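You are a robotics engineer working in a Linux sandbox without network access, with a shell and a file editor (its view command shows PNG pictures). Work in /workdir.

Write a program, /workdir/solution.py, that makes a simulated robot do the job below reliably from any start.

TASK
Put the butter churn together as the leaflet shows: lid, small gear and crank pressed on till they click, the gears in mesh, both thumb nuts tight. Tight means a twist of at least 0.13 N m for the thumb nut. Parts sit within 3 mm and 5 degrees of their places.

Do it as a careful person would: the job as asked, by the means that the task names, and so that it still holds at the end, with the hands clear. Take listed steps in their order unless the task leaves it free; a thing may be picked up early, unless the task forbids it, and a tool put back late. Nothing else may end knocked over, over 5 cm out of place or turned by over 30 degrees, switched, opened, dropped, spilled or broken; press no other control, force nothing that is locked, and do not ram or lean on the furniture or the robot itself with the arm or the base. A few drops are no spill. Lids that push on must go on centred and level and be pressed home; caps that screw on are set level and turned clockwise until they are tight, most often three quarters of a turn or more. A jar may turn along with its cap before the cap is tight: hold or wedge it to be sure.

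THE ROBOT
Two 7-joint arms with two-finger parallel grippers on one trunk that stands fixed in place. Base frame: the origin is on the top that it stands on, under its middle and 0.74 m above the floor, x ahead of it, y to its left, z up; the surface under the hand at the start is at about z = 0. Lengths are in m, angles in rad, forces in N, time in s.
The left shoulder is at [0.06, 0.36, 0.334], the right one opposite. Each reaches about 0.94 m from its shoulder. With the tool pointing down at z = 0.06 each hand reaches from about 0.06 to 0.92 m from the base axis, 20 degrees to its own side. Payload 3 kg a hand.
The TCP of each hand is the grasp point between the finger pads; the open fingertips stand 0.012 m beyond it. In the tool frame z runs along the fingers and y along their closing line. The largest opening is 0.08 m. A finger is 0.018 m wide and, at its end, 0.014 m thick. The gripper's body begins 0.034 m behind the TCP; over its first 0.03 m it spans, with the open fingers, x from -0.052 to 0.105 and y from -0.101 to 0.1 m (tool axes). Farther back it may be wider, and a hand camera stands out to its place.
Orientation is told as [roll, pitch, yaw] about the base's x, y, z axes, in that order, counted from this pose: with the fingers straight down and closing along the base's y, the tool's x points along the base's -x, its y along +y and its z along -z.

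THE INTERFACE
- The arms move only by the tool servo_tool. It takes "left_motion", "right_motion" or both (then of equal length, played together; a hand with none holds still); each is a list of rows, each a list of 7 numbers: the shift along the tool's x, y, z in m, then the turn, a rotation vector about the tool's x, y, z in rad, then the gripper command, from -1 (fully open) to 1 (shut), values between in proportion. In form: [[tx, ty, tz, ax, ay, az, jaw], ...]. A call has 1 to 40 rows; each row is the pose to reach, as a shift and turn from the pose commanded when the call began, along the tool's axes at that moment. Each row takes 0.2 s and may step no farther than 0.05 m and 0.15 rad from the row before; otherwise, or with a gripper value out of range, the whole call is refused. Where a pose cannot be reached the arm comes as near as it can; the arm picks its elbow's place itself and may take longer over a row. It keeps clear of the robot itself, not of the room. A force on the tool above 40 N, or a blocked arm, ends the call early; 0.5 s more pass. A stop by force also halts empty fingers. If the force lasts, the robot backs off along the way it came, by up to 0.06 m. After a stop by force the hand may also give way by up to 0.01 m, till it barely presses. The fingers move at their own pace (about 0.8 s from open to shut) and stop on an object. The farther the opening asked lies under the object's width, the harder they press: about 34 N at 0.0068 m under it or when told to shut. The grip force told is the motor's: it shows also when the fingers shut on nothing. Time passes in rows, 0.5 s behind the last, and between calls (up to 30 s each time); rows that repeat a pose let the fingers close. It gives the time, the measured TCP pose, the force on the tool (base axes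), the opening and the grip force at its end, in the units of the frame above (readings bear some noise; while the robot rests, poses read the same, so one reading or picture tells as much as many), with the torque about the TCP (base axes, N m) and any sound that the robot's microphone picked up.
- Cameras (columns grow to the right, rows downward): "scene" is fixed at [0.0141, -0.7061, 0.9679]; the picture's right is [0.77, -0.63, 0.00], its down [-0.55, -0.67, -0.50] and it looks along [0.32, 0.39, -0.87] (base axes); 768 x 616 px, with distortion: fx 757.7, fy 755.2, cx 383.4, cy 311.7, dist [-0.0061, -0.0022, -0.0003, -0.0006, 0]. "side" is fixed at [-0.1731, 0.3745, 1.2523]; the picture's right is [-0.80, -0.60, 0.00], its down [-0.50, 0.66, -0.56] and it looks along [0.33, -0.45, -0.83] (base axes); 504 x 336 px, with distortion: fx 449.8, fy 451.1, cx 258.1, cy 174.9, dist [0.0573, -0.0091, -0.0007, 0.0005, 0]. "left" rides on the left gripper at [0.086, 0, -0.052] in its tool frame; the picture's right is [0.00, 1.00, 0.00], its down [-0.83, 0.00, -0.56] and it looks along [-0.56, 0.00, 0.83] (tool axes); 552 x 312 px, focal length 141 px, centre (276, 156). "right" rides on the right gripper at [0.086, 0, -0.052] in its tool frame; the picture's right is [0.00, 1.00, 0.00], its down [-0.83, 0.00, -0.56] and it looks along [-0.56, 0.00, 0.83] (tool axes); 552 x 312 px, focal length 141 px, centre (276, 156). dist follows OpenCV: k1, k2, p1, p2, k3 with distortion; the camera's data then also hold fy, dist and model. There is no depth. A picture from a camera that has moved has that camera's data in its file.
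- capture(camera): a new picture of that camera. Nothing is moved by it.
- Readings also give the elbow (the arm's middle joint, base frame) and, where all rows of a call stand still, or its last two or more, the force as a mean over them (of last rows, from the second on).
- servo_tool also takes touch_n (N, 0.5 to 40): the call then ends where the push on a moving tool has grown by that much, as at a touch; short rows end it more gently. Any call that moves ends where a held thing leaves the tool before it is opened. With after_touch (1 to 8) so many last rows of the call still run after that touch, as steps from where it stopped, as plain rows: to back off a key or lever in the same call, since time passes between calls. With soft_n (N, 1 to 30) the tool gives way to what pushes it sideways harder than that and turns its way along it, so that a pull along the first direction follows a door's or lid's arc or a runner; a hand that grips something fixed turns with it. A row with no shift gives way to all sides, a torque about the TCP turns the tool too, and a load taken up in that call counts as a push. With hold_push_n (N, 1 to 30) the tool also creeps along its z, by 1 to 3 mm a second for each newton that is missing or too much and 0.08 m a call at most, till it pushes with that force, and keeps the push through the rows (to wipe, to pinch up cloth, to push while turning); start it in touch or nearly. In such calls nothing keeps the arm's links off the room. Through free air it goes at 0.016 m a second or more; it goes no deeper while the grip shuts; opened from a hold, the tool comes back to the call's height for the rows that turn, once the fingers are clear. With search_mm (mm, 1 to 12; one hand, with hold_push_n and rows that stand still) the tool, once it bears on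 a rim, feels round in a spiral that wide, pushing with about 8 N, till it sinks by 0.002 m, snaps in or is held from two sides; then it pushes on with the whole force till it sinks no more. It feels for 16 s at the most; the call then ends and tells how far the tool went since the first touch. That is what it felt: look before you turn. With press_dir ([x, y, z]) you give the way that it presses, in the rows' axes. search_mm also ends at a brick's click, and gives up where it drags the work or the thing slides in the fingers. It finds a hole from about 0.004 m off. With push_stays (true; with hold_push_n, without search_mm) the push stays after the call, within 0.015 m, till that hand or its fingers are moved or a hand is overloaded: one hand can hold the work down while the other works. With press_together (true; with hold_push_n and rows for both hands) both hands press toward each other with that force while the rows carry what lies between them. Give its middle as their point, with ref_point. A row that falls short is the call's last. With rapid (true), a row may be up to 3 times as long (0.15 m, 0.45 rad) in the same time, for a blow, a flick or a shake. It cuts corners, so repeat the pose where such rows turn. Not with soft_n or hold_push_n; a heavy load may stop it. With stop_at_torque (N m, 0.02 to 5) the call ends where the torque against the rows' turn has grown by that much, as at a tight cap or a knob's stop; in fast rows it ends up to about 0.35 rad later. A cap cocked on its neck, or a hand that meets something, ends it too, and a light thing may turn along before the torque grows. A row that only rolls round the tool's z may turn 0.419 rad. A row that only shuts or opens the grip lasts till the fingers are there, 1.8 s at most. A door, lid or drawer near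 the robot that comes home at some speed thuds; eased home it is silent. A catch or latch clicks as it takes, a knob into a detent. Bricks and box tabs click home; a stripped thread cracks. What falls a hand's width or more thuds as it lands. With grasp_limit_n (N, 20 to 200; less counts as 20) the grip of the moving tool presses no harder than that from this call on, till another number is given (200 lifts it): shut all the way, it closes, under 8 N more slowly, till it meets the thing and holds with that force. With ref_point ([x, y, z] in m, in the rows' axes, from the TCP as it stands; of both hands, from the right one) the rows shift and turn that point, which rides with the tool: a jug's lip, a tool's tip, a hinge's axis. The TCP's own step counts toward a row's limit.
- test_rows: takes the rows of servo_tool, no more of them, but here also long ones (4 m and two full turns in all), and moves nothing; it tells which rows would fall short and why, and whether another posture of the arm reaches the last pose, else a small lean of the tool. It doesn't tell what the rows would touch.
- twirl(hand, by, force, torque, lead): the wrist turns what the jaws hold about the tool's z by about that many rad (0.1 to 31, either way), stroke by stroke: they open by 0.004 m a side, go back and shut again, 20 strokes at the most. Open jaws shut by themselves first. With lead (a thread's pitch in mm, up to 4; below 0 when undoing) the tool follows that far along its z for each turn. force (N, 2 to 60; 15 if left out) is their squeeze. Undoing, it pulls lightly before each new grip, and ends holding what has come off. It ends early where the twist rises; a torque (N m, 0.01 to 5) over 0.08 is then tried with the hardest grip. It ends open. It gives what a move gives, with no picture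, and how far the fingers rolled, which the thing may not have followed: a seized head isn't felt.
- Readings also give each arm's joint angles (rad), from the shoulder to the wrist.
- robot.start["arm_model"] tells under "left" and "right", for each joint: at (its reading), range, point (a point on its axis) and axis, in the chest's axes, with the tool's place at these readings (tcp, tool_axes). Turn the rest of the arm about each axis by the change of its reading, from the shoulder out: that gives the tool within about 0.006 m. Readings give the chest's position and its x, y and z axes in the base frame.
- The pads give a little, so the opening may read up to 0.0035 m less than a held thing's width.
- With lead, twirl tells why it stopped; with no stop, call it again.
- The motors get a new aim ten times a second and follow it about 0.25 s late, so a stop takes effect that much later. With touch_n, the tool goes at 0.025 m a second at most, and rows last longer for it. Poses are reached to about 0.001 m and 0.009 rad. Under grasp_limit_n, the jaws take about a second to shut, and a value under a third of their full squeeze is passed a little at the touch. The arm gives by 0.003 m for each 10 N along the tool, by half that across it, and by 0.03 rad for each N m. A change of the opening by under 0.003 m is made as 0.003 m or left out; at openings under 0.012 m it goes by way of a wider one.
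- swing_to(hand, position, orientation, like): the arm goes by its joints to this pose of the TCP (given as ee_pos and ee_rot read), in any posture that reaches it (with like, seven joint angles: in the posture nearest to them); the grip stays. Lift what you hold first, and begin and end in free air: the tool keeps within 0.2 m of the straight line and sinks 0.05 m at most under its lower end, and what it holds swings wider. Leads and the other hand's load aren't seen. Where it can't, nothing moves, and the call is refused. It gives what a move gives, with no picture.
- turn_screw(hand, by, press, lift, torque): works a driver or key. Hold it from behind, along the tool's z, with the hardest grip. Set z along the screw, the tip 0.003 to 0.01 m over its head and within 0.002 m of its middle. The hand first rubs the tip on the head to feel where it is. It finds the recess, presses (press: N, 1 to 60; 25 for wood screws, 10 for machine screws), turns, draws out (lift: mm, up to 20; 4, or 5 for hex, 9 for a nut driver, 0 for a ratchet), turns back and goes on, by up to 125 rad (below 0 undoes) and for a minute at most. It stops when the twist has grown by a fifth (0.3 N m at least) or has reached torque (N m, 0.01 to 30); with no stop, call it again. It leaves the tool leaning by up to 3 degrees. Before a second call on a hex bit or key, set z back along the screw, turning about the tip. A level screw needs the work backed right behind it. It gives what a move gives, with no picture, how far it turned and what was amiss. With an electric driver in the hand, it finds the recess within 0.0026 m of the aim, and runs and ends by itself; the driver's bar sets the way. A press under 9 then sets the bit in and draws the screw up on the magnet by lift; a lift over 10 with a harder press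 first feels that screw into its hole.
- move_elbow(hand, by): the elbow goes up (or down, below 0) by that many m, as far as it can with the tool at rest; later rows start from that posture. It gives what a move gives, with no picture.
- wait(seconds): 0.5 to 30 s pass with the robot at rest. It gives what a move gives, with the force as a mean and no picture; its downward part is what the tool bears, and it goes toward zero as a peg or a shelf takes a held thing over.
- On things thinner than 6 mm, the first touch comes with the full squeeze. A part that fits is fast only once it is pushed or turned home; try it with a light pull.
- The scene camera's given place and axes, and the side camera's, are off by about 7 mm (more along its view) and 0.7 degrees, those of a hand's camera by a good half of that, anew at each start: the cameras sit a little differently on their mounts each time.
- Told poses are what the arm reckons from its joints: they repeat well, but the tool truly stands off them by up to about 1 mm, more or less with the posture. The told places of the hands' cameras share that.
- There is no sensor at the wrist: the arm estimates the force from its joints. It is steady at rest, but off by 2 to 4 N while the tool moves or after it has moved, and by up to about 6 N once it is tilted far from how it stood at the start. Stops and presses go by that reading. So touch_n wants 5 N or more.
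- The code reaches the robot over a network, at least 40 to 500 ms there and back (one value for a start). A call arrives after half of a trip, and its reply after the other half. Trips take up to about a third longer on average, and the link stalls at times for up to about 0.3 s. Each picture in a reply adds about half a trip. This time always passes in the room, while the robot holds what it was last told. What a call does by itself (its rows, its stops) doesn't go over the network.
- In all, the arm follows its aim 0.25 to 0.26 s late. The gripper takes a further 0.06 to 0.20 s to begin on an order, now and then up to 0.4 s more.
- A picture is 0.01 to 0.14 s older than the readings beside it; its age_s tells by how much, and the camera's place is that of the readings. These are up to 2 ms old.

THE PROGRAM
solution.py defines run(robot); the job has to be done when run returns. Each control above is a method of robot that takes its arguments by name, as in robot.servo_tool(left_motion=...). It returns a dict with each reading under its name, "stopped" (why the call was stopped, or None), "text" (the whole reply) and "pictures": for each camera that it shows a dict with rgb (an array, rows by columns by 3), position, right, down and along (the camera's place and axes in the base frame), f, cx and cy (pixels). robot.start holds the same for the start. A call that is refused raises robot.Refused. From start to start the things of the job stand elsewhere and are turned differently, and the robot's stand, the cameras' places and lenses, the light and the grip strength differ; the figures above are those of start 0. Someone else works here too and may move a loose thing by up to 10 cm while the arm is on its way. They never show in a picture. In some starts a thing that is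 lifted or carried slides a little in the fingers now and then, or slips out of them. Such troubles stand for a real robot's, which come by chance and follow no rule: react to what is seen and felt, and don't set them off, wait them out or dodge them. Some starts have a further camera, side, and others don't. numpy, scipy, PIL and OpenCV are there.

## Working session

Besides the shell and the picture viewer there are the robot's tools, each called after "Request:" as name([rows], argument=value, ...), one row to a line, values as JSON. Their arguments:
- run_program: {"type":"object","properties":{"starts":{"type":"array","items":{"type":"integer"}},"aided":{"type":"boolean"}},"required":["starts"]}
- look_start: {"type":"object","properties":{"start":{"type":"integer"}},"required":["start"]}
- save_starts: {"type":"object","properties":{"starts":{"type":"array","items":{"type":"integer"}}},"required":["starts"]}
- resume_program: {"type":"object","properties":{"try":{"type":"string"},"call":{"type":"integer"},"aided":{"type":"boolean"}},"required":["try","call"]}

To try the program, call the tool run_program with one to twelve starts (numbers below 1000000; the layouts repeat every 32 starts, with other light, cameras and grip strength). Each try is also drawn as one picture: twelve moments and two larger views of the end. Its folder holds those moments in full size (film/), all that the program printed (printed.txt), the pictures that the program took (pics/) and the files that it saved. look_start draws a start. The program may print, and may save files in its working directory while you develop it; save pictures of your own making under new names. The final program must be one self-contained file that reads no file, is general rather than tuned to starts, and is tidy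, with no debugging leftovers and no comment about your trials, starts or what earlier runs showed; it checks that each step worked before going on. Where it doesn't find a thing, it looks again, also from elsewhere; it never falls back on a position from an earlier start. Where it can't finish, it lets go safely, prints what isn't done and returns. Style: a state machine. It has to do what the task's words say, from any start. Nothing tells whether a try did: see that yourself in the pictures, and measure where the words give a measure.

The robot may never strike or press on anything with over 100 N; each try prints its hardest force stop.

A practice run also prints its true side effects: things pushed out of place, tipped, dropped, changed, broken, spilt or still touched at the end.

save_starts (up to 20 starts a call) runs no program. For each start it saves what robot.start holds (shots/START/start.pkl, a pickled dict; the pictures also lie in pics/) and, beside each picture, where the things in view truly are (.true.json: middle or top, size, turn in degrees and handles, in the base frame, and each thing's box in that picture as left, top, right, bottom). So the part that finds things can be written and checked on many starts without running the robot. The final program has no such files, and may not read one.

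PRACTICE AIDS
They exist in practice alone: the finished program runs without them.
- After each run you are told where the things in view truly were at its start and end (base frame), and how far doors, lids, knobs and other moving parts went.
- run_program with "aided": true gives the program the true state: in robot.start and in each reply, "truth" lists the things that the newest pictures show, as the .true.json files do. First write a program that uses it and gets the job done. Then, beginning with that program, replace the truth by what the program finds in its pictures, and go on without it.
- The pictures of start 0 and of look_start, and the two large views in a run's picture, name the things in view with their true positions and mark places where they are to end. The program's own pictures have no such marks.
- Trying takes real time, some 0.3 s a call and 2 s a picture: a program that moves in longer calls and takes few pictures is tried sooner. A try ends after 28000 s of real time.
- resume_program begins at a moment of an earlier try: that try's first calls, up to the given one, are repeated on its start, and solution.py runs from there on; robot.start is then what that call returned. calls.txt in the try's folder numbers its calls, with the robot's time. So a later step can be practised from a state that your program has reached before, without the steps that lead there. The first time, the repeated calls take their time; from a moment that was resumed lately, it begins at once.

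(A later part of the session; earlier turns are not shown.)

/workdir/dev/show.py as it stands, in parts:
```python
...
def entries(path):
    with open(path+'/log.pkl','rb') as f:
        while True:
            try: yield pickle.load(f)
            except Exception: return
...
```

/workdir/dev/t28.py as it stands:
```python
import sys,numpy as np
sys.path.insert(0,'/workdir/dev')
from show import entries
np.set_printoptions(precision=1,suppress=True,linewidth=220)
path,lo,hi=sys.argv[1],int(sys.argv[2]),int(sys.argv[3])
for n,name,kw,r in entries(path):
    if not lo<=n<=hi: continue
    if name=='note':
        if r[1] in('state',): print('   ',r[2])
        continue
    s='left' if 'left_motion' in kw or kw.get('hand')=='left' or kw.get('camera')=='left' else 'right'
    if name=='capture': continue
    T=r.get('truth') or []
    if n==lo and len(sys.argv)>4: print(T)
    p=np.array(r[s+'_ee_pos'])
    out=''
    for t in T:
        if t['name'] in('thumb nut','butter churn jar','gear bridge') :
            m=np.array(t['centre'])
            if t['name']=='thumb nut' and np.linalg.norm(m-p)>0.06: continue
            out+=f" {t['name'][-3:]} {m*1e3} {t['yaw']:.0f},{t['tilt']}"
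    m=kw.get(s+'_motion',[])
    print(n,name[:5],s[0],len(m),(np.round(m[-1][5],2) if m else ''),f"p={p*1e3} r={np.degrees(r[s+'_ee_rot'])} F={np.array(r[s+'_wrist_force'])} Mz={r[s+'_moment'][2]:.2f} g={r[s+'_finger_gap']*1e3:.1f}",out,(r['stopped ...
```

```bash
cd /workdir; python dev/t28.py runs/024_start108 690 722  | cut -c1-230; echo; python dev/t28.py runs/024_start105 448 464  | cut -c1-230
```

```text
690 servo l 1 0.03 p=[381.8 -27.8 183.4] r=[  0.1  -0.6 -21.8] F=[-2.   3.2 16.7] Mz=0.29 g=23.7  jar [376.  14.  63.] -94,0 dge [357.  11. 167.] 98,0 nut [382. -28. 181.] -43,0 
691 servo l 1 0.0 p=[381.8 -27.7 183.5] r=[  0.1  -0.6 -21.8] F=[ 2.  -0.7  4.4] Mz=0.26 g=23.7  jar [376.  14.  63.] -94,0 dge [357.  11. 167.] 98,0 nut [382. -28. 181.] -43,0 
692 servo l 1 0.0 p=[381.9 -27.7 183.6] r=[  0.1  -0.5 -21.9] F=[0.3 0.  0.9] Mz=0.23 g=36.8  jar [376.  14.  63.] -94,0 dge [356.  11. 167.] 98,0 nut [382. -28. 181.] -43,0 
    CHECK
693 servo l 1 -0.0 p=[380.8 -26.5 221.9] r=[  0.1  -0.3 -21.9] F=[ 0.7 -0.1 -1.7] Mz=0.05 g=36.8  jar [376.  14.  63.] -94,0 dge [356.  11. 166.] 98,1 nut [382. -28. 181.] -43,0 
    RECOVER
695 servo l 1 0.0 p=[380.9 -26.4 221.7] r=[  0.1  -0.2 -21.9] F=[ 0.6  0.  -1.2] Mz=0.06 g=48.8  jar [376.  14.  63.] -94,0 dge [356.  11. 166.] 98,1 nut [382. -28. 181.] -43,0 
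696 servo l 1 -0.0 p=[380.9 -27.  260.5] r=[  0.1  -0.2 -21.9] F=[-0.6 -0.3 -2. ] Mz=0.01 g=48.8  jar [376.  14.  63.] -94,0 dge [356.  11. 166.] 98,1 
    REGRIP
697 servo l 1 0.0 p=[381.  -27.  260.3] r=[  0.1  -0.2 -21.9] F=[-0.6 -0.4 -2. ] Mz=-0.01 g=36.8  jar [376.  14.  63.] -94,0 dge [356.  11. 166.] 98,1 
698 swing l 0  p=[379.  -26.7 260.8] r=[ 0.  -0.4 34.9] F=[ 1.4  1.1 -1.6] Mz=0.29 g=36.8  jar [376.  14.  63.] -94,0 dge [356.  11. 166.] 98,1 
699 servo l 1 -0.0 p=[379.3 -26.4 259.6] r=[ 0.1  0.1 35.3] F=[ 0.7  0.8 -1.4] Mz=0.39 g=36.8  jar [376.  14.  63.] -94,0 dge [356.  11. 166.] 98,1 
700 servo l 1 -0.0 p=[381.2 -27.4 245.9] r=[ 0.1 -0.1 35.1] F=[ 1.2 -1.2 -1.1] Mz=0.26 g=36.8  jar [376.  14.  63.] -94,0 dge [356.  11. 166.] 98,1 
702 servo l 3 0.0 p=[383.5 -26.7 211.7] r=[ 0.1 -0.1 35.1] F=[ 0.2 -0.2 -2. ] Mz=0.35 g=36.8  jar [376.  14.  63.] -94,0 dge [356.  11. 166.] 98,1 nut [382. -28. 181.] -43,0 
703 servo l 7 0.0 p=[383.9 -27.2 187.2] r=[ 0.1 -0.1 35.1] F=[ 0.7  1.4 -0.8] Mz=0.51 g=36.8  jar [376.  14.  63.] -94,0 dge [356.  11. 166.] 98,1 nut [382. -28. 181.] -43,0 
704 servo l 1 0.0 p=[383.6 -26.8 186.8] r=[ 0.1 -0.1 35. ] F=[-0.2  3.2 -1. ] Mz=0.46 g=23.7  jar [376.  14.  63.] -94,0 dge [356.  11. 166.] 98,1 nut [382. -28. 181.] -43,0 
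    SEAT
705 servo l 4 -0.0 p=[383.6 -26.8 186.5] r=[ 0.1  0.  35.1] F=[ 0.2  2.2 -0.8] Mz=0.34 g=23.7  jar [376.  14.  63.] -94,0 dge [356.  11. 166.] 98,1 nut [382. -28. 181.] -42,0 stopped in row 4 (left ha
    TIGHTEN
706 servo l 1 0.0 p=[383.6 -26.8 186.5] r=[ 0.1  0.  35.1] F=[ 0.9  0.7 -0.9] Mz=0.33 g=36.8  jar [376.  14.  63.] -94,0 dge [356.  11. 166.] 98,1 nut [382. -28. 181.] -42,0 
707 servo l 2 0.0 p=[383.6 -26.8 186.5] r=[ 0.1  0.  35.1] F=[ 0.9  0.8 -1. ] Mz=0.33 g=36.8  jar [376.  14.  63.] -94,0 dge [356.  11. 166.] 98,1 nut [382. -28. 181.] -42,0 
708 servo l 19 4.9 p=[383.3 -26.5 185.7] r=[  0.    0.1 114.3] F=[-2.5  4.8  8.1] Mz=0.02 g=23.7  jar [377.  14.  63.] -93,0 dge [358.  10. 167.] 99,1 nut [384. -28. 180.] 38,0 
709 servo l 1 0.0 p=[383.1 -26.  185.7] r=[  0.1   0.2 114.3] F=[-1.6  3.8  3.1] Mz=-0.02 g=23.7  jar [377.  14.  63.] -93,0 dge [357.  11. 166.] 99,1 nut [384. -28. 180.] 38,0 
710 servo l 1 0.0 p=[383.2 -26.1 185.3] r=[  0.2   0.2 114.3] F=[0.  1.3 0. ] Mz=-0.02 g=36.8  jar [377.  14.  63.] -93,0 dge [357.  11. 166.] 99,1 nut [384. -28. 180.] 38,0 
711 servo l 12 -4.87 p=[383.6 -27.  185. ] r=[-0.2  0.1 33.6] F=[ 0.1  0.  -1.3] Mz=0.14 g=36.8  jar [377.  14.  63.] -93,0 dge [357.  11. 166.] 99,1 nut [384. -28. 180.] 38,0 
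712 servo l 2 -0.03 p=[382.4 -27.4 186.1] r=[-0.2  0.1 34.6] F=[ 0.6 -0.7 -1. ] Mz=0.20 g=36.8  jar [377.  14.  63.] -93,0 dge [357.  11. 166.] 99,1 nut [384. -28. 180.] 38,0 
713 servo l 19 4.9 p=[383.9 -28.4 185. ] r=[  0.    0.3 114.2] F=[ 1.9 -6.4  3.1] Mz=0.23 g=24.2  jar [377.  14.  63.] -93,0 dge [357.  11. 166.] 99,1 nut [384. -28. 180.] 118,0 
714 servo l 1 0.0 p=[384.  -28.5 184.9] r=[  0.    0.3 114.2] F=[-0.3 -2.7 -1.7] Mz=0.24 g=36.1  jar [377.  14.  63.] -93,0 dge [357.  11. 166.] 99,1 nut [384. -28. 180.] 118,0 
715 servo l 12 -4.86 p=[383.7 -27.7 182.5] r=[-0.1 -0.1 32.7] F=[ 4.5  0.4 -0.1] Mz=0.09 g=36.1  jar [337. -18.  63.] -138,0 dge [319.  -6. 167.] 55,0 nut [361.  16. 178.] -134,0 
716 servo l 2 -0.04 p=[383.  -26.1 183.7] r=[-0.1  0.  35. ] F=[ 2.7  0.9 -1.8] Mz=0.15 g=36.1  jar [337. -17.  63.] -137,0 dge [319.  -6. 167.] 56,1 nut [360.  18. 178.] -133,0 
717 servo l 2 -0.0 p=[382.1 -27.4 185.7] r=[ 0.   0.1 34.8] F=[-1.5  0.2  0. ] Mz=0.14 g=36.3  jar [337. -17.  63.] -137,0 dge [320.  -5. 166.] 56,1 nut [361.  18. 178.] -133,0 
718 servo l 2 -0.01 p=[382.9 -27.8 184.7] r=[ 0.2  0.  35.3] F=[-0.8  0.5 -0.4] Mz=0.24 g=36.3  jar [337. -17.  63.] -137,0 dge [320.  -5. 166.] 56,1 nut [361.  18. 178.] -133,0 
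719 servo l 19 4.9 p=[383.4 -27.7 180.9] r=[  0.2  -0.1 113.9] F=[-0.4 -0.6 -0.1] Mz=0.12 g=0.0  jar [337. -17.  63.] -137,0 dge [320.  -5. 166.] 56,1 nut [361.  18. 178.] -133,0 
    RECOVER
720 servo l 1 0.0 p=[383.3 -27.7 180.9] r=[  0.2  -0.1 114.2] F=[-0.4 -0.4 -0.4] Mz=0.11 g=12.0  jar [337. -17.  63.] -137,0 dge [320.  -5. 166.] 56,1 nut [361.  18. 178.] -133,0 
721 servo l 2 0.0 p=[383.1 -27.7 260.5] r=[  0.1   0.  114.2] F=[ 0.1 -0.3 -2.6] Mz=0.00 g=12.0  jar [337. -17.  63.] -137,0 dge [320.  -5. 166.] 56,1 
    REGRIP
722 servo l 1 0.0 p=[383.2 -27.8 260.2] r=[  0.1  -0.1 114.2] F=[-0.1 -0.1 -2.7] Mz=0.00 g=36.1  jar [337. -17.  63.] -137,0 dge [320.  -5. 166.] 56,1 

448 servo r 1 0.0 p=[ 406.2 -145.2  185.1] r=[  -0.2    0.  -152.4] F=[ 0.4 -0.4  1.3] Mz=0.16 g=36.6  jar [ 430. -184.   63.] 163,0 dge [ 411. -191.  166.] 108,4 nut [ 417. -144.  180.] -117,0 
449 servo r 1 0.0 p=[ 406.2 -145.2  185.1] r=[  -0.2    0.  -152.4] F=[ 0.4 -0.5  1.3] Mz=0.17 g=36.6  jar [ 430. -184.   63.] 163,0 dge [ 411. -191.  166.] 108,4 nut [ 417. -144.  180.] -117,0 
450 servo r 1 0.0 p=[ 406.2 -145.2  185.1] r=[  -0.2    0.  -152.4] F=[ 0.4 -0.5  1.3] Mz=0.16 g=36.6  jar [ 430. -184.   63.] 163,0 dge [ 411. -191.  166.] 108,4 nut [ 417. -144.  180.] -117,0 
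451 servo r 1 0.0 p=[ 406.2 -145.2  185.1] r=[  -0.2    0.  -152.4] F=[ 0.4 -0.5  1.3] Mz=0.17 g=36.6  jar [ 430. -184.   63.] 163,0 dge [ 411. -191.  166.] 108,4 nut [ 417. -144.  180.] -117,0 
452 servo r 1 0.0 p=[ 406.2 -145.2  185.1] r=[  -0.2    0.  -152.4] F=[ 0.4 -0.4  1.3] Mz=0.17 g=36.6  jar [ 430. -184.   63.] 163,0 dge [ 411. -191.  166.] 108,4 nut [ 417. -144.  180.] -117,0 
453 servo r 2 0.0 p=[ 407.2 -145.6  184.5] r=[   0.     0.4 -152.7] F=[-4.4 -6.  16.5] Mz=0.15 g=21.9  jar [ 430. -182.   64.] 162,1 dge [ 411. -186.  168.] 107,1 nut [ 418. -140.  180.] -123,1 
454 servo r 1 0.14 p=[ 406.7 -143.7  183.6] r=[   0.     0.5 -160.8] F=[-4.5 -0.1 13.8] Mz=0.19 g=21.4  jar [ 428. -181.   63.] 156,0 dge [ 407. -184.  166.] 101,1 nut [ 419. -139.  180.] -130,0 
455 servo r 1 0.14 p=[ 408.1 -142.2  183.4] r=[  -0.1    0.5 -168.8] F=[-3.8  7.4 14. ] Mz=0.31 g=21.4  jar [ 429. -181.   63.] 155,0 dge [ 408. -185.  166.] 100,2 nut [ 421. -140.  180.] -138,0 
456 servo r 1 0.07 p=[ 408.5 -141.5  183.4] r=[  -0.1    0.8 -173. ] F=[-1.9  8.3 14.6] Mz=0.28 g=21.4  jar [ 429. -181.   63.] 155,0 dge [ 408. -185.  166.] 100,2 nut [ 422. -140.  180.] -142,0 
457 servo r 1 0.03 p=[ 408.5 -141.3  183.5] r=[  -0.1    0.5 -174.5] F=[-2.   8.9 14.1] Mz=0.24 g=21.3  jar [ 429. -181.   63.] 155,0 dge [ 408. -185.  166.] 100,2 nut [ 422. -140.  180.] -144,0 
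458 servo r 1 0.06 p=[ 408.7 -140.5  183.3] r=[  -0.1    0.6 -178.3] F=[-2.4  8.4 17.2] Mz=0.26 g=21.3  jar [ 429. -181.   63.] 155,0 dge [ 409. -185.  166.] 100,2 nut [ 422. -140.  180.] -147,0 
459 servo r 1 0.07 p=[ 409.3 -140.3  183.4] r=[ -0.2   0.7 177.8] F=[ 2.2  9.2 15.1] Mz=0.30 g=21.3  jar [ 430. -182.   63.] 154,0 dge [ 409. -185.  166.] 99,2 nut [ 423. -141.  180.] -151,0 
460 servo r 1 0.04 p=[ 409.3 -140.2  183.5] r=[ -0.4   0.8 175.7] F=[-0.7 10.7 19.1] Mz=0.36 g=21.3  jar [ 430. -182.   63.] 154,0 dge [ 409. -186.  166.] 99,2 nut [ 423. -141.  180.] -153,0 
461 servo r 1 0.03 p=[ 409.4 -140.   183.5] r=[ -0.4   0.9 174. ] F=[ 2.3 10.9 17.4] Mz=0.38 g=21.2  jar [ 430. -183.   63.] 154,0 dge [ 409. -186.  166.] 99,2 nut [ 423. -141.  180.] -154,0 
462 servo r 1 0.03 p=[ 409.4 -140.   183.7] r=[ -0.5   0.8 172. ] F=[ 2.4 11.1 18.4] Mz=0.39 g=21.2  jar [ 430. -183.   63.] 154,0 dge [ 409. -186.  166.] 99,2 nut [ 423. -142.  180.] -156,0 
    RECOVER
463 servo r 1 0.0 p=[ 409.4 -139.2  183.3] r=[ -0.3   0.9 172.2] F=[-0.1 -0.2  2.9] Mz=0.25 g=33.2  jar [ 430. -182.   63.] 154,0 dge [ 409. -185.  166.] 99,4 nut [ 423. -141.  180.] -156,0 
464 servo r 2 0.0 p=[ 408.8 -144.4  251.3] r=[  0.1  -0.2 171.7] F=[-0.5 -1.1  0.6] Mz=-0.01 g=33.2  jar [ 430. -182.   63.] 154,0 dge [ 409. -185.  166.] 99,4 
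    REGRIP
```

```bash
cd /workdir; for s in 90 97 93 102; do echo == $s; python dev/show.py runs/024_start$s "stroke,firm,height" | grep -a "TIGHTEN" | sed 's/.*<TIGHTEN/<TIGHTEN/' | sed 's/firm/\n firm/g' | cut -c1-260 | tail -32; done
```

```text
== 90
<TIGHTEN c333 t678> stroke 0.1 True 0.04 0 23.6; 
 firm 0.07 [ 0.    0.02 -0.09 -0.01  0.09  0.04  0.    0.08  0.08  0.03 -0.03] 17 1.3; stroke 1.4 False 0.04 17 23.6; stroke 3.1 True 0.12 2 23.9; 
 firm 0.03 [ 0.   -0.15  0.02  0.04  0.02 -0.04  0.13  0.08 -0.01  0.04 -0.01] 18 1.3; stroke 4.4 False 0.02 18 23.6; stroke 6.1 False 0.0 7 23.9; stroke 7.8 False 0.14 6 23.6; stroke 9.5 False 0.08 5 23.9; stroke 11.1 False 0.23 8 23.6; stroke 12.8 False 0.05
 firm 0.03 [ 0.    0.05  0.18 -0.02  0.05  0.01 -0.02  0.01  0.02  0.02  0.12  0.03] 17 0.4; stroke 26.6 False 0.06 17 23.6;
<TIGHTEN c490 t923> stroke 28.3 False 0.07 7 23.6; stroke 30.1 False 0.07 4 23.9; stroke 31.8 False -0.02 5 23.6; stroke 33.5 False 0.12 7 23.9; stroke 33.9 False -0.08 7 23.6; 
 firm 0.02 [ 0.    0.1  -0.08  0.04  0.01  0.03  0.13  0.09  0.25  0.43  0.26  0.28] 20 1.3; stroke 35.0 False 0.3 20 23.9; <CHECK c539 t995> height 1.47 [ 0.1 -0.1 -0.7];
<TIGHTEN c634 t1182> stroke 1.8 False 0.03 10 23.6; stroke 3.5 False 0.11 11 23.9; stroke 5.3 False 0.09 10 23.9; stroke 7.1 False 0.13 11 23.9; stroke 8.8 False 0.21 11 23.9; stroke 10.6 False 0.01 11 23.6; stroke 11.4 True 0.08 0 24.2; 
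 firm 0.08 [ 0.    0.   -0.07 -0.14 -0.02  0.04 -0.13  0.11  0.01  0.2   0.08  0.05] 18 0.3; stroke 12.7 False 0.13 18 23.6; stroke 14.4 False 0.11 8 23.6; stroke 16.1 False 0.02 10 23.9; stroke 17.5 True -0.07 1 23.9; 
 firm 0.06 [ 0.    0.16  0.05  0.01 -0.04 -0.   -0.03  0.13  0.16  0.03  0.16  0.01  0.01] 18 1.4; stroke 18.9 False 0.07 18 23.9; stroke 20.5 False -0.11 9 23.9; stroke 22.2 False 0.12 8 23.6; stroke 22.4 True 0.1 1 24.2; 
 firm 0.05 [ 0.    0.07 -0.11 -0.    0.01  0.26  0.25  0.3   0.23  0.16  0.15  0.04] 19 0.8; stroke 23.2 False 0.09 19 23.6; <CHECK c769 t1384> height 1.46 [0.4 0.  0.8];
== 97
<TIGHTEN c1325 t2644> stroke 1.4 False 0.02 9 24.1; stroke 2.2 True 0.1 2 24.1; 
 firm 0.02 [ 0.   -0.02 -0.09  0.01 -0.08 -0.13 -0.05 -0.08 -0.08 -0.12 -0.14] 19 1.7; stroke 3.5 False -0.12 19 23.6; stroke 5.0 False 0.01 8 23.7; stroke 6.4 False -0.04 9 23.8; stroke 7.8 False 0.03 9 23.8; stroke 9.3 False 0.03 6 23.8; stroke 10.7 False -0
 firm -0.02 [ 0.   -0.07 -0.11 -0.01 -0.11  0.01  0.01  0.03 -0.04 -0.07 -0.03] 20 1.6; stroke 16.0 False -0.05 20 24.1; stroke 17.5 False 0.01 8 23.7; stroke 18.9 False 0.02 6 23.7; stroke 19.6 True 0.02 1 23.6; 
 firm -0.02 [ 0.   -0.01  0.01  0.06  0.08 -0.04 -0.01 -0.03  0.02  0.03  0.09] 18 1.9; stroke 20.8 False 0.07 18 24.0; stroke 22.2 False -0.05 7 24.0; stroke 23.6 False 0.03 9 24.0; stroke 25.1 False 0.02 6 24.0; stroke 26.5 False -0.07 7 24.0; stroke 27.9 Fa
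 firm -0.02 [ 0.   -0.03  0.12  0.07  0.08  0.15  0.08  0.12  0.07  0.1   0.1   0.07  0.14  0.1 ] 17 0.7; stroke 30.3 False 0.08 17 23.6; stroke 31.7 False 0.02 6 23.7; stroke 32.6 True 0.09 1 23.7; 
 firm -0.01 [0.   0.07 0.09 0.03 0.03 0.01 0.01 0.06 0.17 0.15 0.17 0.17 0.19 0.17 0.21 0.17] 17 0.9; stroke 33.9 False 0.16 17 23.6; <CHECK c1560 t2993> height 1.64 [-0.5  0.1 -0.4];
<TIGHTEN c1626 t3109> stroke 1.8 False 0.1 10 23.6; stroke 3.5 False -0.02 9 24.1; stroke 5.3 False 0.1 9 23.6; stroke 7.1 False -0.04 10 24.1; stroke 8.8 False -0.05 9 23.6; stroke 10.0 True 0.03 1 24.1; 
 firm -0.05 [ 0.   -0.03 -0.05  0.01  0.13  0.09  0.12  0.12  0.13  0.09  0.12  0.07  0.02 -0.02] 18 1.0; stroke 11.4 False -0.07 18 23.6; stroke 13.2 False -0.17 8 23.7; stroke 14.9 False -0.04 8 24.0; stroke 16.4 True 0.05 2 23.7; 
 firm -0.04 [0.   0.04 0.   0.02 0.14 0.1  0.08 0.11 0.09 0.08 0.12 0.12 0.08 0.03] 19 0.7; stroke 17.7 False -0.01 19 23.6; stroke 19.5 False -0.02 6 23.8; stroke 21.2 False -0.11 10 23.7; stroke 22.9 False -0.11 8 24.0; stroke 23.8 True 0.05 2 23.6; 
 firm -0.04 [ 0.    0.11  0.11  0.13  0.03 -0.01 -0.02  0.09 -0.01 -0.01  0.08  0.15] 19 1.2; stroke 25.1 False 0.11 19 23.6; stroke 26.8 False -0.01 10 23.8; stroke 28.5 True 0.12 2 23.8; 
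 firm -0.03 [ 0.    0.02  0.05  0.03  0.05  0.06  0.04 -0.01  0.    0.05  0.  ] 17 0.9; stroke 29.9 False -0.03 17 23.8; stroke 31.6 False -0.12 9 24.1; stroke 32.1 True 0.01 2 23.6; 
 firm -0.03 [0.   0.02 0.09 0.12 0.07 0.09 0.16 0.12 0.07 0.08 0.14 0.17 0.17 0.15 0.15 0.15 0.09 0.1 ] 19 0.3; stroke 33.4 False 0.07 19 23.6; stroke 33.8 False -0.12 9 23.7; 
 firm -0.03 [ 0.    0.08  0.11  0.07 -0.02 -0.07 -0.04  0.09  0.01 -0.02  0.04  0.12  0.19  0.23  0.26  0.26] 19 0.4; stroke 35.4 False 0.23 19 23.6; 
 firm -0.03 [0.   0.   0.09 0.3  0.32 0.27 0.28 0.27 0.17] 19 0.1; stroke 35.8 False 0.14 19 23.8; <CHECK c1892 t3482> height 1.38 [-0.1 -0.   0.4];
== 93
<TIGHTEN c298 t601> stroke 2.3 False 0.1 8 23.6; stroke 4.5 False 0.03 6 23.9; stroke 6.8 False -0.02 10 23.6; stroke 9.0 False 0.12 4 23.9; stroke 10.7 True 0.1 2 23.6; 
 firm 0.08 [ 0.   -0.04 -0.14 -0.09 -0.01 -0.03  0.   -0.22 -0.07 -0.07 -0.1 ] 19 1.3; stroke 12.1 False -0.02 19 23.6; stroke 14.4 False 0.1 4 23.8; stroke 16.6 False 0.05 7 23.9; stroke 18.9 False 0.14 5 23.6; stroke 21.2 False -0.03 6 23.9; stroke 23.5 Fals
 firm 0.05 [ 0.    0.03 -0.16  0.03 -0.07 -0.04  0.02 -0.   -0.02  0.02  0.05 -0.03 -0.   -0.05 -0.2  -0.06 -0.14] 19 0.6; stroke 36.2 False -0.09 19 23.6; 
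 firm 0.07 [ 0.    0.05  0.03 -0.1   0.24  0.33  0.18  0.21  0.16  0.18  0.27] 18 0.8; stroke 37.1 False 0.34 18 23.6; <CHECK c452 t848> height 1.52 [ 0.3  0.2 -0.1];
<TIGHTEN c491 t916> stroke 4.4 False 0.16 7 23.9; stroke 8.8 False -0.05 7 23.9; stroke 13.2 False -0.04 8 23.9; stroke 17.6 False 0.1 7 23.9; stroke 22.0 False 0.15 7 23.9; stroke 22.6 True 0.03 0 23.9; 
 firm 0.07 [ 0.   -0.1  -0.09  0.02 -0.03  0.09 -0.   -0.03 -0.18  0.02 -0.08] 20 2.0; stroke 23.9 False -0.01 20 23.8; stroke 26.6 True -0.1 0 23.9; 
 firm 0.04 [ 0.   -0.09  0.01  0.07 -0.07  0.07 -0.04  0.07  0.04 -0.04 -0.03] 20 1.6; stroke 28.0 False 0.01 20 23.6; stroke 32.3 False 0.05 5 23.8; stroke 33.8 False 0.04 7 23.6; 
 firm 0.06 [ 0.    0.02 -0.03 -0.01 -0.1  -0.05 -0.1  -0.12 -0.01  0.03  0.19  0.13  0.35  0.24  0.19  0.11  0.3 ] 19 0.8; stroke 35.4 False 0.36 19 23.6; <CHECK c612 t1111> height 1.68 [-0.2 -0.3  0.1];
== 102
<TIGHTEN c257 t419> stroke 4.9 False -0.02 4 24.0; stroke 9.7 False -0.04 5 23.5; stroke 14.6 False -0.11 5 23.6; stroke 19.4 False -0.09 6 23.9; stroke 24.3 False -0.13 6 23.4; stroke 29.1 False -0.09 7 23.8; stroke 33.8 False -0.07 6 23.8; 
 firm -0.06 [ 0.   -0.04  0.08  0.01  0.03  0.13 -0.02  0.1   0.05  0.14  0.09 -0.03  0.05  0.16  0.11 -0.02  0.07 -0.01  0.15 -0.06 -0.05 -0.03  0.03  0.03  0.11  0.14  0.16  0.04  0.12  0.29  0.32  0.07  0.22
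<TIGHTEN c382 t600> stroke 4.4 False -0.14 11 24.0; stroke 8.8 False 0.1 10 23.5; stroke 13.2 False -0.05 10 23.6; stroke 17.6 False 0.13 11 23.9; stroke 22.1 False 0.02 9 23.4; stroke 26.5 False -0.08 8 23.8; stroke 31.0 False 0.08 9 23.8; stroke 33.7 False 0
 firm 0.01 [ 0.   -0.01  0.06 -0.03  0.13  0.09  0.26  0.24  0.23  0.23  0.17  0.2 ] 16 0.4; stroke 34.7 False 0.21 16 23.9; <CHECK c448 t711> height 1.71 [0.1 0.4 0.1];
```

```bash
cd /workdir; cat > dev/t29.py <<'E'
import sys,numpy as np
sys.path.insert(0,'/workdir/dev')
from show import entries
np.set_printoptions(precision=2,suppress=True,linewidth=220)
for path in sys.argv[1:]:
    E=[(n,name,kw,{k:v for k,v in r.items() if k!='pictures'} if name!='note' else r) for n,name,kw,r in entries(path)]
    calls={n:(kw,r) for n,name,kw,r in E if name=='servo_tool'}
    for i,(n,name,kw,r) in enumerate(E):
        if name=='note' and r[1]=='firm':
            k=len(r[3])-1
            if n+2 not in calls: continue
            s='left' if 'left_motion' in calls[n][0] else 'right'
            def tr(m):
                T=calls[m][1].get('truth') or []; p=np.array(calls[m][1][s+'_ee_pos'])
                j=[t['yaw'] for t in T if t['name']=='gear bridge']; u=[t for t in T if t['name']=='thumb nut' and np.linalg.norm(np.array(t['centre'])-p)<0.03]
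                return (j[0] if j else np.nan),(u[0]['yaw'] if u else np.nan),(u[0]['centre'][2] if u else np.nan),np.degrees(calls[m][1][s+'_ee_rot'][2])
            w=lambda a:(a+180)%360-180
            a,b=tr(max(n-8,n-k)),tr(n)
            M=[calls[m][1][s+'_moment'][2] for m in (n,n+1,n+2)]
            turned=E[i+1][3][2]
            mean=np.mean(r[3][-8:])
            if mean>0.12 or M[0]-M[2]>0.1: print(path[-3:],n,f"turned {turned} mean8 {mean:.2f} M {np.array(M)} drop {M[0]-M[2]:.2f} | last8: hand {w(b[3]-a[3]):.0f} nut {w(b[1]-a[1]):.0f} churn {w(b[0]-a[0]):.0f} z {b[2]*1e3:.0f}")
            else: print('      free',f"{M[0]-M[2]:.2f}",end=';') if 0 else None
E
python dev/t29.py runs/023_start7{1,7,8} runs/024_start{90,93,97,102,105,108}
```

```text
t71 493 turned 35.7 mean8 0.18 M [0.28 0.2  0.07] drop 0.21 | last8: hand -33 nut -34 churn -2 z 178
t71 610 turned 35.4 mean8 0.18 M [0.27 0.17 0.09] drop 0.18 | last8: hand -22 nut -8 churn 0 z 178
t77 438 turned 35.8 mean8 0.18 M [0.3  0.13 0.01] drop 0.29 | last8: hand -26 nut -14 churn -1 z 178
t77 724 turned 36.9 mean8 0.18 M [0.25 0.14 0.01] drop 0.24 | last8: hand -39 nut -37 churn 0 z 178
t78 405 turned 37.9 mean8 0.22 M [0.25 0.   0.  ] drop 0.25 | last8: hand -36 nut -26 churn 0 z 178
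t78 556 turned 38.2 mean8 0.18 M [ 0.18 -0.07 -0.25] drop 0.43 | last8: hand -39 nut -33 churn -2 z 178
t90 537 turned 35.0 mean8 0.18 M [0.3  0.23 0.09] drop 0.21 | last8: hand -41 nut -36 churn -2 z 178
t90 690 turned 12.7 mean8 0.04 M [ 0.13  0.03 -0.04] drop 0.17 | last8: hand -58 nut -57 churn 0 z 182
t90 767 turned 23.2 mean8 0.18 M [0.09 0.1  0.09] drop 0.00 | last8: hand -29 nut -28 churn 0 z 180
t93 450 turned 37.1 mean8 0.18 M [0.34 0.26 0.11] drop 0.23 | last8: hand -32 nut -25 churn -1 z 178
t93 610 turned 35.4 mean8 0.19 M [0.36 0.2  0.04] drop 0.32 | last8: hand -30 nut -27 churn 0 z 178
t97 1558 turned 33.9 mean8 0.17 M [0.16 0.08 0.  ] drop 0.16 | last8: hand -23 nut -23 churn -1 z 178
t97 1834 turned 33.4 mean8 0.14 M [0.07 0.06 0.05] drop 0.02 | last8: hand -27 nut -26 churn 0 z 178
t97 1868 turned 35.4 mean8 0.14 M [0.23 0.16 0.08] drop 0.15 | last8: hand -46 nut -46 churn 0 z 178
t97 1890 turned 35.8 mean8 0.21 M [ 0.14 -0.03 -0.09] drop 0.23 | last8: hand -33 nut -15 churn -1 z 178
102 336 turned 37.6 mean8 0.18 M [ 0.18  0.   -0.01] drop 0.19 | last8: hand -28 nut -27 churn -4 z 178
102 446 turned 34.7 mean8 0.19 M [0.21 0.12 0.03] drop 0.18 | last8: hand -30 nut -23 churn -3 z 178
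105 382 turned 11.0 mean8 0.18 M [0.26 0.27 0.25] drop 0.01 | last8: hand -25 nut -26 churn 0 z 182
105 462 turned 23.8 mean8 0.18 M [ 0.39  0.25 -0.01] drop 0.40 | last8: hand -27 nut -26 churn -2 z 180
105 554 turned 37.6 mean8 0.18 M [0.32 0.21 0.1 ] drop 0.22 | last8: hand -38 nut -36 churn -1 z 178
108 488 turned 34.5 mean8 0.06 M [0.19 0.17 0.07] drop 0.12 | last8: hand -57 nut -55 churn 0 z 178
108 514 turned 35.8 mean8 0.18 M [0.34 0.37 0.3 ] drop 0.04 | last8: hand -37 nut -37 churn 0 z 178
108 641 turned 9.9 mean8 0.21 M [0.19 0.15 0.21] drop -0.02 | last8: hand -29 nut -29 churn 0 z 182
108 690 turned 16.0 mean8 0.18 M [0.29 0.26 0.23] drop 0.06 | last8: hand -24 nut -23 churn 0 z 181
```

```bash
cd /workdir; cat > dev/t30.py <<'E'
import sys,numpy as np
sys.path.insert(0,'/workdir/dev')
from show import entries
np.set_printoptions(precision=3,suppress=True,linewidth=220)
R=[];Q=[];Z=[]
for path in sys.argv[1:]:
    E=[(n,name,kw,{k:v for k,v in r.items() if k not in('pictures','truth')} if name!='note' else r) for n,name,kw,r in entries(path)]
    calls={n:(kw,r) for n,name,kw,r in E if name=='servo_tool'}
    for i,(n,name,kw,r) in enumerate(E):
        if name=='note' and r[1]=='stroke' and r[2]<32 and n+3 in calls and n+2 in calls and n+1 in calls:
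            s='left' if 'left_motion' in calls[n][0] else 'right'
            M=[calls[m][1][s+'_moment'][2] for m in (n,n+1,n+2)]
            F=[calls[m][1][s+'_wrist_force'][2] for m in (n,n+1,n+2)]
            z=[calls[m][1][s+'_ee_pos'][2]*1e3 for m in (n,n+1,n+2,n+3)]
            if E[i-1][1]=='note' and E[i-1][3][1]=='firm': R.append([M[0]-M[1],M[1]-M[2],M[0]-M[2],F[0],F[1],F[2],z[1]-z[0],z[2]-z[1],z[3]-z[2]])
            elif F[0]<=4: Q.append([M[0]-M[1],F[0],z[1]-z[0]])
R=np.array(R);Q=np.array(Q);print(len(R),R.mean(0),R.std(0),np.sort(R[:,2])[-5:]);print(len(Q),Q.mean(0),Q.std(0),np.sort(Q[:,0])[-5:])
E
python dev/t30.py runs/023_start7{1,7,8} runs/024_start{90,93,97,102,105,108}; python - <<'E'
import sys
sys.path.insert(0,'/workdir/dev')
from show import entries
for n,name,kw,r in entries('/workdir/runs/024_start108'):
    if n in(587,588,589,590) and name!='note': print(n,{k:(v[-1] if 'motion' in k else v) for k,v in kw.items()},r['text'][:900].replace('\n',' | '),'\n')
    if n>590: break
E
```

```text
31 [ 0.015  0.019  0.035 18.397  6.461  0.532  0.029  2.106  2.516] [ 0.038  0.052  0.076  1.278  1.509  0.964  0.117 12.031 13.685] [0.05 0.06 0.07 0.17 0.4 ]
39 [ 0.015  1.026 -0.072] [0.021 1.319 0.06 ] [0.04 0.04 0.05 0.05 0.07]
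587 {'left_motion': [0.0, 0.0, 0.0001650000000000002, 0.0, 0.0, 0.107625, 1.0]} t: 916.0 | left_ee_pos: [0.3795, -0.028, 0.1899] | left_ee_rot: [0.0, -0.009, -0.817] | left_wrist_force: [-4.5, 3.1, 19.6] | left_moment: [0.2, 0.33, 0.04] | left_finger_gap: 0.0237 | left_grip_force: 35.1 | left_joint angles: [0.812, 0.079, 0.07, 2.382, -0.01, 0.672, 0.072] | left_elbow: [0.129, 0.2779, 0.643] | right_ee_pos: [0.5275, -0.6298, 0.6203] | right_ee_rot: [0.002, 0.003, 1.049] | right_wrist_force: [-0.8, -0.2, -0.2] | right_moment: [0.19, 0.03, -0.04] | right_finger_gap: 0.0281 | right_grip_force: 0.1 | right_joint angles: [-0.51, 0.072, -0.014, 1.222, -0.003, 1.848, -1.573] | right_elbow: [0.1509, -0.4121, 0.6429] | left joints allow a turn about the tool's z of: [3.665, -1.92] | chest position: [0.0, -0.0, 0.3342] | chest axes: [[1.0, 0.0, 0.0003], [0.0, 1.0, 0.0], [-0.0003, 0.0, 1.0]] | head pan, tilt: [0.215, 1.117] | stops so far: 1, the hardest at 40 N 

588 {'left_motion': [-5.291928558289412e-05, 0.0, -0.005879761861607441, 0.0, 0.0, 0.0, 1.0]} t: 916.9 | left_ee_pos: [0.3795, -0.0279, 0.1899] | left_ee_rot: [0.0, -0.007, -0.817] | left_wrist_force: [-1.5, -0.5, 8.4] | left_moment: [0.13, 0.29, -0.02] | left_finger_gap: 0.0237 | left_grip_force: 35.1 | left_joint angles: [0.812, 0.079, 0.07, 2.382, -0.01, 0.674, 0.072] | left_elbow: [0.129, 0.2779, 0.643] | right_ee_pos: [0.5276, -0.6298, 0.6202] | right_ee_rot: [0.002, 0.003, 1.049] | right_wrist_force: [-0.7, -0.3, -0.2] | right_moment: [0.19, 0.02, -0.05] | right_finger_gap: 0.0281 | right_grip_force: 0.0 | right_joint angles: [-0.51, 0.072, -0.014, 1.222, -0.003, 1.848, -1.573] | right_elbow: [0.1509, -0.4121, 0.6429] | left joints allow a turn about the tool's z of: [3.665, -1.92] | chest position: [0.0001, -0.0, 0.3342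] | chest axes: [[1.0, 0.0, 0.0001], [0.0, 1.0, 0.0], [-0.0001, 0.0, 1.0]] | head pan, tilt: [0.215, 1.117] | stops so far: 1, the hardest at 40 N 

589 {'left_motion': [0.0, 0.0, 0.0, 0.0, 0.0, 0.0, 0.08749999999999991]} t: 918.4 | left_ee_pos: [0.3795, -0.0277, 0.1899] | left_ee_rot: [0.0, -0.007, -0.817] | left_wrist_force: [0.4, -0.5, 0.0] | left_mean force: [0.4, -0.53, 0.33] | left_moment: [0.19, 0.26, -0.01] | left_finger_gap: 0.0366 | left_grip_force: 0.1 | left_joint angles: [0.812, 0.079, 0.07, 2.382, -0.01, 0.674, 0.073] | left_elbow: [0.129, 0.2779, 0.643] | right_ee_pos: [0.5276, -0.6298, 0.6202] | right_ee_rot: [0.002, 0.003, 1.049] | right_wrist_force: [-0.7, -0.3, -0.1] | right_mean force: [-0.89, -0.26, -0.21] | right_moment: [0.2, 0.03, -0.04] | right_finger_gap: 0.0281 | right_grip_force: 0.0 | right_joint angles: [-0.51, 0.072, -0.014, 1.222, -0.003, 1.848, -1.573] | right_elbow: [0.1509, -0.4121, 0.6429] | left joints allow a turn about the tool's z of: [3.665, -1.92] | chest position: [0.0001, -0.0, 0.3342] | chest axes: [[1.0, 0.0, 0.0], [0.0, 1.0, 0.0], [0.0, 0.0, 1.0]] | head pan, tilt: [0.215, 1.117] | stops so far: 1, the h 

590 {'left_motion': [0.0, 0.0, 0.0, 0.0, 0.0, -1.4240000000000002, 0.08749999999999991]} t: 919.9 | left_ee_pos: [0.3789, -0.0273, 0.1858] | left_ee_rot: [-0.004, 0.0, 0.604] | left_wrist_force: [-1.3, -0.2, -0.8] | left_moment: [-0.07, -0.01, 0.19] | left_finger_gap: 0.0366 | left_grip_force: 0.0 | left_joint angles: [0.857, 0.086, 0.024, 2.384, -0.003, 0.668, 1.489] | left_elbow: [0.13, 0.2759, 0.6419] | right_ee_pos: [0.5276, -0.6298, 0.6202] | right_ee_rot: [0.002, 0.003, 1.049] | right_wrist_force: [-1.0, -0.3, -0.3] | right_moment: [0.18, 0.0, -0.04] | right_finger_gap: 0.0281 | right_grip_force: 0.1 | right_joint angles: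 [-0.51, 0.072, -0.014, 1.222, -0.003, 1.848, -1.573] | right_elbow: [0.1509, -0.4121, 0.6429] | left joints allow a turn about the tool's z of: [5.061, -0.524] | chest position: [0.0001, -0.0, 0.3342] | chest axes: [[1.0, 0.0, 0.0], [0.0, 1.0, 0.0], [0.0, 0.0, 1.0]] | head pan, tilt: [0.215, 1.117] | stops so far: 1, the hardest at 40 N 
```

```bash
cd /workdir; export OMP_NUM_THREADS=1; cat dev/held.py | head -40; for s in 97 108 90 105; do echo == $s; python dev/held.py runs/024_start$s | cut -c1-250 | tail -30; done
```

```text
import sys; sys.path.insert(0,'/workdir/dev')
from show import *
from scipy.spatial.transform import Rotation
NM=['paddle','lid','small gear','large gear','sleeve','sleeve','bridge','nut','nut','crank']
for path in sys.argv[1:]:
    print('==',path); last=None; line=''
    for n,name,kw,r in entries(path):
        if name=='note':
            if r[1]=='state':
                st,done=r[2:4]
                if st=='RECOVER': line+=f' RECOVER@{n}'
            if r[1]=='take': print(line); line=f'{NM[done]} take@{n} {r[3]}'
        elif name!='capture':
            mv=r
            if 'left the' in (r.get('stopped') or ''): line+=f' LEFT@{n} z={min(r["left_ee_pos"][2],r["right_ee_pos"][2])} '+' '.join(l for l in r['text'].splitlines() if 'heard' in l)
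        elif name=='capture' and st in('AIM','STAGE','SURVEY') and done<10:
            s=kw['camera']; p=np.array(mv[s+'_ee_pos']); R=Rotation.from_euler('xyz',mv[s+'_ee_rot']).as_matrix()@np.diag([-1,1,-1])
            c=[t for t in r.get('truth') or [] if t['name'].endswith(NM[done])]
            if c:
                t=min(c,key=lambda t:np.linalg.norm(t['centre']-p)); e=f" {(R.T@(t['centre']-p)*1e3).round()}/{t['tilt']}" if st!='SURVEY' else f" S{t['centre']}/{t['tilt']}"
                if e!=last: line+=e
                last=e
    print(line)
== 97
== runs/024_start97
 S[0.19, 0.132, 0.074]/0
paddle take@41 [  0.4  -1.2 137.5] [-1. -0. 64.]/0 [-0. -0. 63.]/1
paddle take@60 [  0.4   0.4 137.5] [-1.  0. 63.]/0 [-1.  1. 63.]/0
lid take@85 [ 0.6 -0.  26.7] [-0.  0. -1.]/1 [ 0.  1. -2.]/1
small gear take@108 [ 0.2 -0.1 21.6] [-0.  1. 14.]/1 [ 0.  0. 15.]/0 [-0. -0. 16.]/1 [-0.  1. 16.]/1
large gear take@134 [-0.1 -0.3 43.9] [-1.  0. 15.]/0 [-1.  0. 16.]/0
sleeve take@161 [-8.2 -0.1 35. ] [-3. -0. 19.]/0 LEFT@165 z=0.2492 heard: thud RECOVER@165 S[0.283, 0.093, 0.008]/90
sleeve take@232 [-29.3  -0.1  22.3] [-15.   1.  14.]/0 [-16.   1.  13.]/0
sleeve take@255 [ 0.5 -0.2 34.3] [ 1.  1. 18.]/0
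sleeve take@1231 [-27.2   0.   15. ] [-11.  -1.  11.]/90 [-11.   0.  11.]/15
sleeve take@1250 [ 0.2  0.  33.8] [-1.  0. 17.]/0 [-1. -0. 18.]/0
bridge take@1272 [-25.6  -0.   14. ] [-4.  0.  9.]/0 [-4. -0.  9.]/0
nut take@1296 [-0.1  0.1 15.2] [1. 0. 9.]/0 [ 1. -0.  9.]/0
nut take@1315 [-0.5  0.  15.3] [-1.  0. 10.]/1 [-0.  0.  9.]/1
nut take@1573 [-10.3   0.   15.5] [-7. -0.  9.]/1 [-7. -0. 10.]/0
nut take@1599 [ 3.5  0.  16.4] [ 2.  0. 10.]/0
nut take@1617 [ 0.2  0.  14.9] [ 1. -0.  8.]/0 [1. 1. 8.]/0
crank take@1906 [-19.5  57.6  26.1] [-9. 29. 17.]/81 [-10.  28.  18.]/6
crank take@1926 [ 0.1 -0.  15.4] LEFT@1927 z=0.1409  RECOVER@1927 S[0.16, -0.038, 0.02]/0
crank take@1984 [ 0.2 -0.1 15. ] [-29.   1.  -4.]/0 [-29.   1.  -5.]/0
== 108
== runs/024_start108
 S[0.389, 0.42, 0.074]/0
paddle take@37 [  0.4  -0.  138. ] [ 1. -0. 64.]/0 [ 0. -0. 64.]/2
lid take@60 [ 0.2  0.  26.3] [ 0. -1. -8.]/0
small gear take@85 [-14.2  -0.   19.2] [-8.  0. 14.]/0 [-8.  0. 14.]/1
small gear take@104 [ 0.1  0.  20.5] LEFT@105 z=0.1838  RECOVER@105 S[0.449, 0.565, 0.008]/0
small gear take@176 [-1.1  0.  20.5] [-1. -0. 13.]/1 [-0.  0. 12.]/0
large gear take@204 [-0.2  0.1 44.3] [-2. -0. 16.]/0
sleeve take@225 [-0.5  0.  34. ] [-2. -0. 18.]/0
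sleeve take@250 [-8.6 -0.1 35.3] [-5.  0. 20.]/0
sleeve take@268 [ 0.4 -0.1 33.9] [ 1. -0. 18.]/1 [ 1. -0. 18.]/0
bridge take@291 [-26.4  -0.   13.6] [-5. -0.  9.]/0 [-5. -0. 10.]/0
nut take@313 [ 0.8 -0.  15.2] [ 1. -1.  9.]/0 [1. 0. 9.]/0
nut take@529 [-6.9 -0.  17.9] [-3.  0. 12.]/0 [-4. -0. 12.]/0
nut take@549 [ 0.4  0.  14.6] [ 0. -0.  8.]/0 [ 1. -0.  8.]/0 RECOVER@645
nut take@655 [ 0.5 -0.  14.5] RECOVER@694
nut take@704 [ 0.6 -0.  14.3] RECOVER@719 RECOVER@726 S[0.313, -0.052, 0.18]/0 S[0.361, 0.018, 0.178]/0 S[0.313, -0.052, 0.18]/0 S[0.361, 0.018, 0.178]/0 S[0.313, -0.052, 0.18]/0 S[0.361, 0.018, 0.178]/0 S[0.313, -0.052, 0.18]/0 S[0.361, 0.018, 0.178
== 90
== runs/024_start90
 S[0.442, -0.173, 0.074]/0
paddle take@38 [  0.7  -0.4 137.9] [ 1.  1. 64.]/0 [ 0.  0. 63.]/1
lid take@63 [-0.5  0.  26.9] [-1.  0. -7.]/0 [-1. -0. -8.]/1 LEFT@69 z=0.0859 heard: thud RECOVER@69 S[0.418, -0.116, 0.034]/0
lid take@120 [ 0.3 -0.1 26.5] [ 1.  0. -8.]/0
small gear take@142 [-0.4 -0.  20.7] [-0. -0. 13.]/0
large gear take@165 [ 0.1  0.1 43.5] [ 1.  0. 16.]/0 [ 1.  0. 15.]/0
sleeve take@190 [-0.2  0.1 33.3] [-1. -0. 17.]/0 [-0.  0. 17.]/0
sleeve take@212 [-0.7 -0.1 34.2] [ 0. -0. 18.]/0 [ 1.  0. 18.]/0
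sleeve take@238 [-8.8 -0.1 35.2] [-5.  0. 20.]/0 [-4.  0. 20.]/0
sleeve take@256 [ 0.  -0.1 33.8] [ 2.  0. 18.]/1 [ 2.  0. 17.]/1
bridge take@279 [-26.2  -0.1  13.7] [-4.  0.  9.]/0
nut take@304 [ 0.1  0.  15.8] [ 1. -0.  9.]/2 [1. 0. 9.]/1
nut take@325 [ 0.2  0.  15.7] [1. 0. 9.]/0 [1. 1. 9.]/0 RECOVER@478
nut take@489 [-1.1  0.  16. ]
nut take@552 [ 3.4 -0.  17.4] [ 3.  0. 11.]/0 [ 4.  0. 10.]/0
nut take@570 [-0.3 -0.  14.8] RECOVER@570 S[0.195, -0.248, 0.178]/0 S[0.176, -0.013, 0.007]/0 S[0.195, -0.248, 0.178]/0 S[0.176, -0.013, 0.007]/0
nut take@624 [-0.1  0.  15.4] [1. 1. 8.]/0 [1. 1. 9.]/0
crank take@787 [-25.3  57.5  18.3] LEFT@788 z=0.1469  RECOVER@788 S[0.748, -0.363, 0.02]/0
crank take@835 [ -0.2 -57.5  32.6] [  1. -28.  13.]/0 [  1. -28.  14.]/13
crank take@858 [-0.3  0.  15.9] [29.  1. -3.]/0 [29.  1. -4.]/0
== 105
== runs/024_start105
 S[0.494, -0.01, 0.074]/0
paddle take@34 [ -0.5  -0.3 136.9] [-1.  0. 63.]/0 [-2. -0. 63.]/0
lid take@58 [ 0.3  0.  26.4] [-1.  0. -7.]/0 [-0. -0. -7.]/0
small gear take@83 [-0.4  0.  20.7] [-1. -0. 13.]/0
large gear take@109 [ 0.5 -0.2 43.7] [-0. -0. 15.]/0
sleeve take@131 [-0.4  0.1 33.8] [-1. -1. 18.]/0 [-2.  0. 18.]/0
sleeve take@153 [-0.1 -0.1 34.2] [-1. -0. 18.]/0
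bridge take@177 [21.9  0.  22. ] [ 3. -0. 13.]/0 [ 4. -0. 12.]/0
bridge take@197 [25.5  0.1 13.8] [ 5. -0. 10.]/6 [ 5.  0. 11.]/0
nut take@219 [ 0.1  0.  14.7] LEFT@221 z=0.2602 heard: thud, thud RECOVER@221 S[0.778, -0.519, 0.013]/90 S[0.181, -0.366, 0.007]/0 S[0.778, -0.519, 0.013]/90 S[0.181, -0.366, 0.007]/0 S[0.778, -0.519, 0.013]/90 S[0.181, -0.366, 0.007]/0 S[0.778, -0.5
nut take@319 [-11.7  -0.   13.5] [-7. -0. 10.]/0
nut take@337 [-0.  -0.  14.8] [-0. -0.  9.]/0 [-0.  0.  8.]/0 RECOVER@386
nut take@396 [ 0.2 -0.1 14.5] RECOVER@462
nut take@472 [-1.   0.  14.6] RECOVER@559 S[0.424, -0.139, 0.178]/0 S[0.778, -0.519, 0.013]/90 S[0.424, -0.139, 0.178]/0 S[0.778, -0.519, 0.013]/90 S[0.424, -0.139, 0.178]/0 S[0.778, -0.519, 0.013]/90 S[0.424, -0.139, 0.178]/0 RECOVER@638 S[0.778, -0
```

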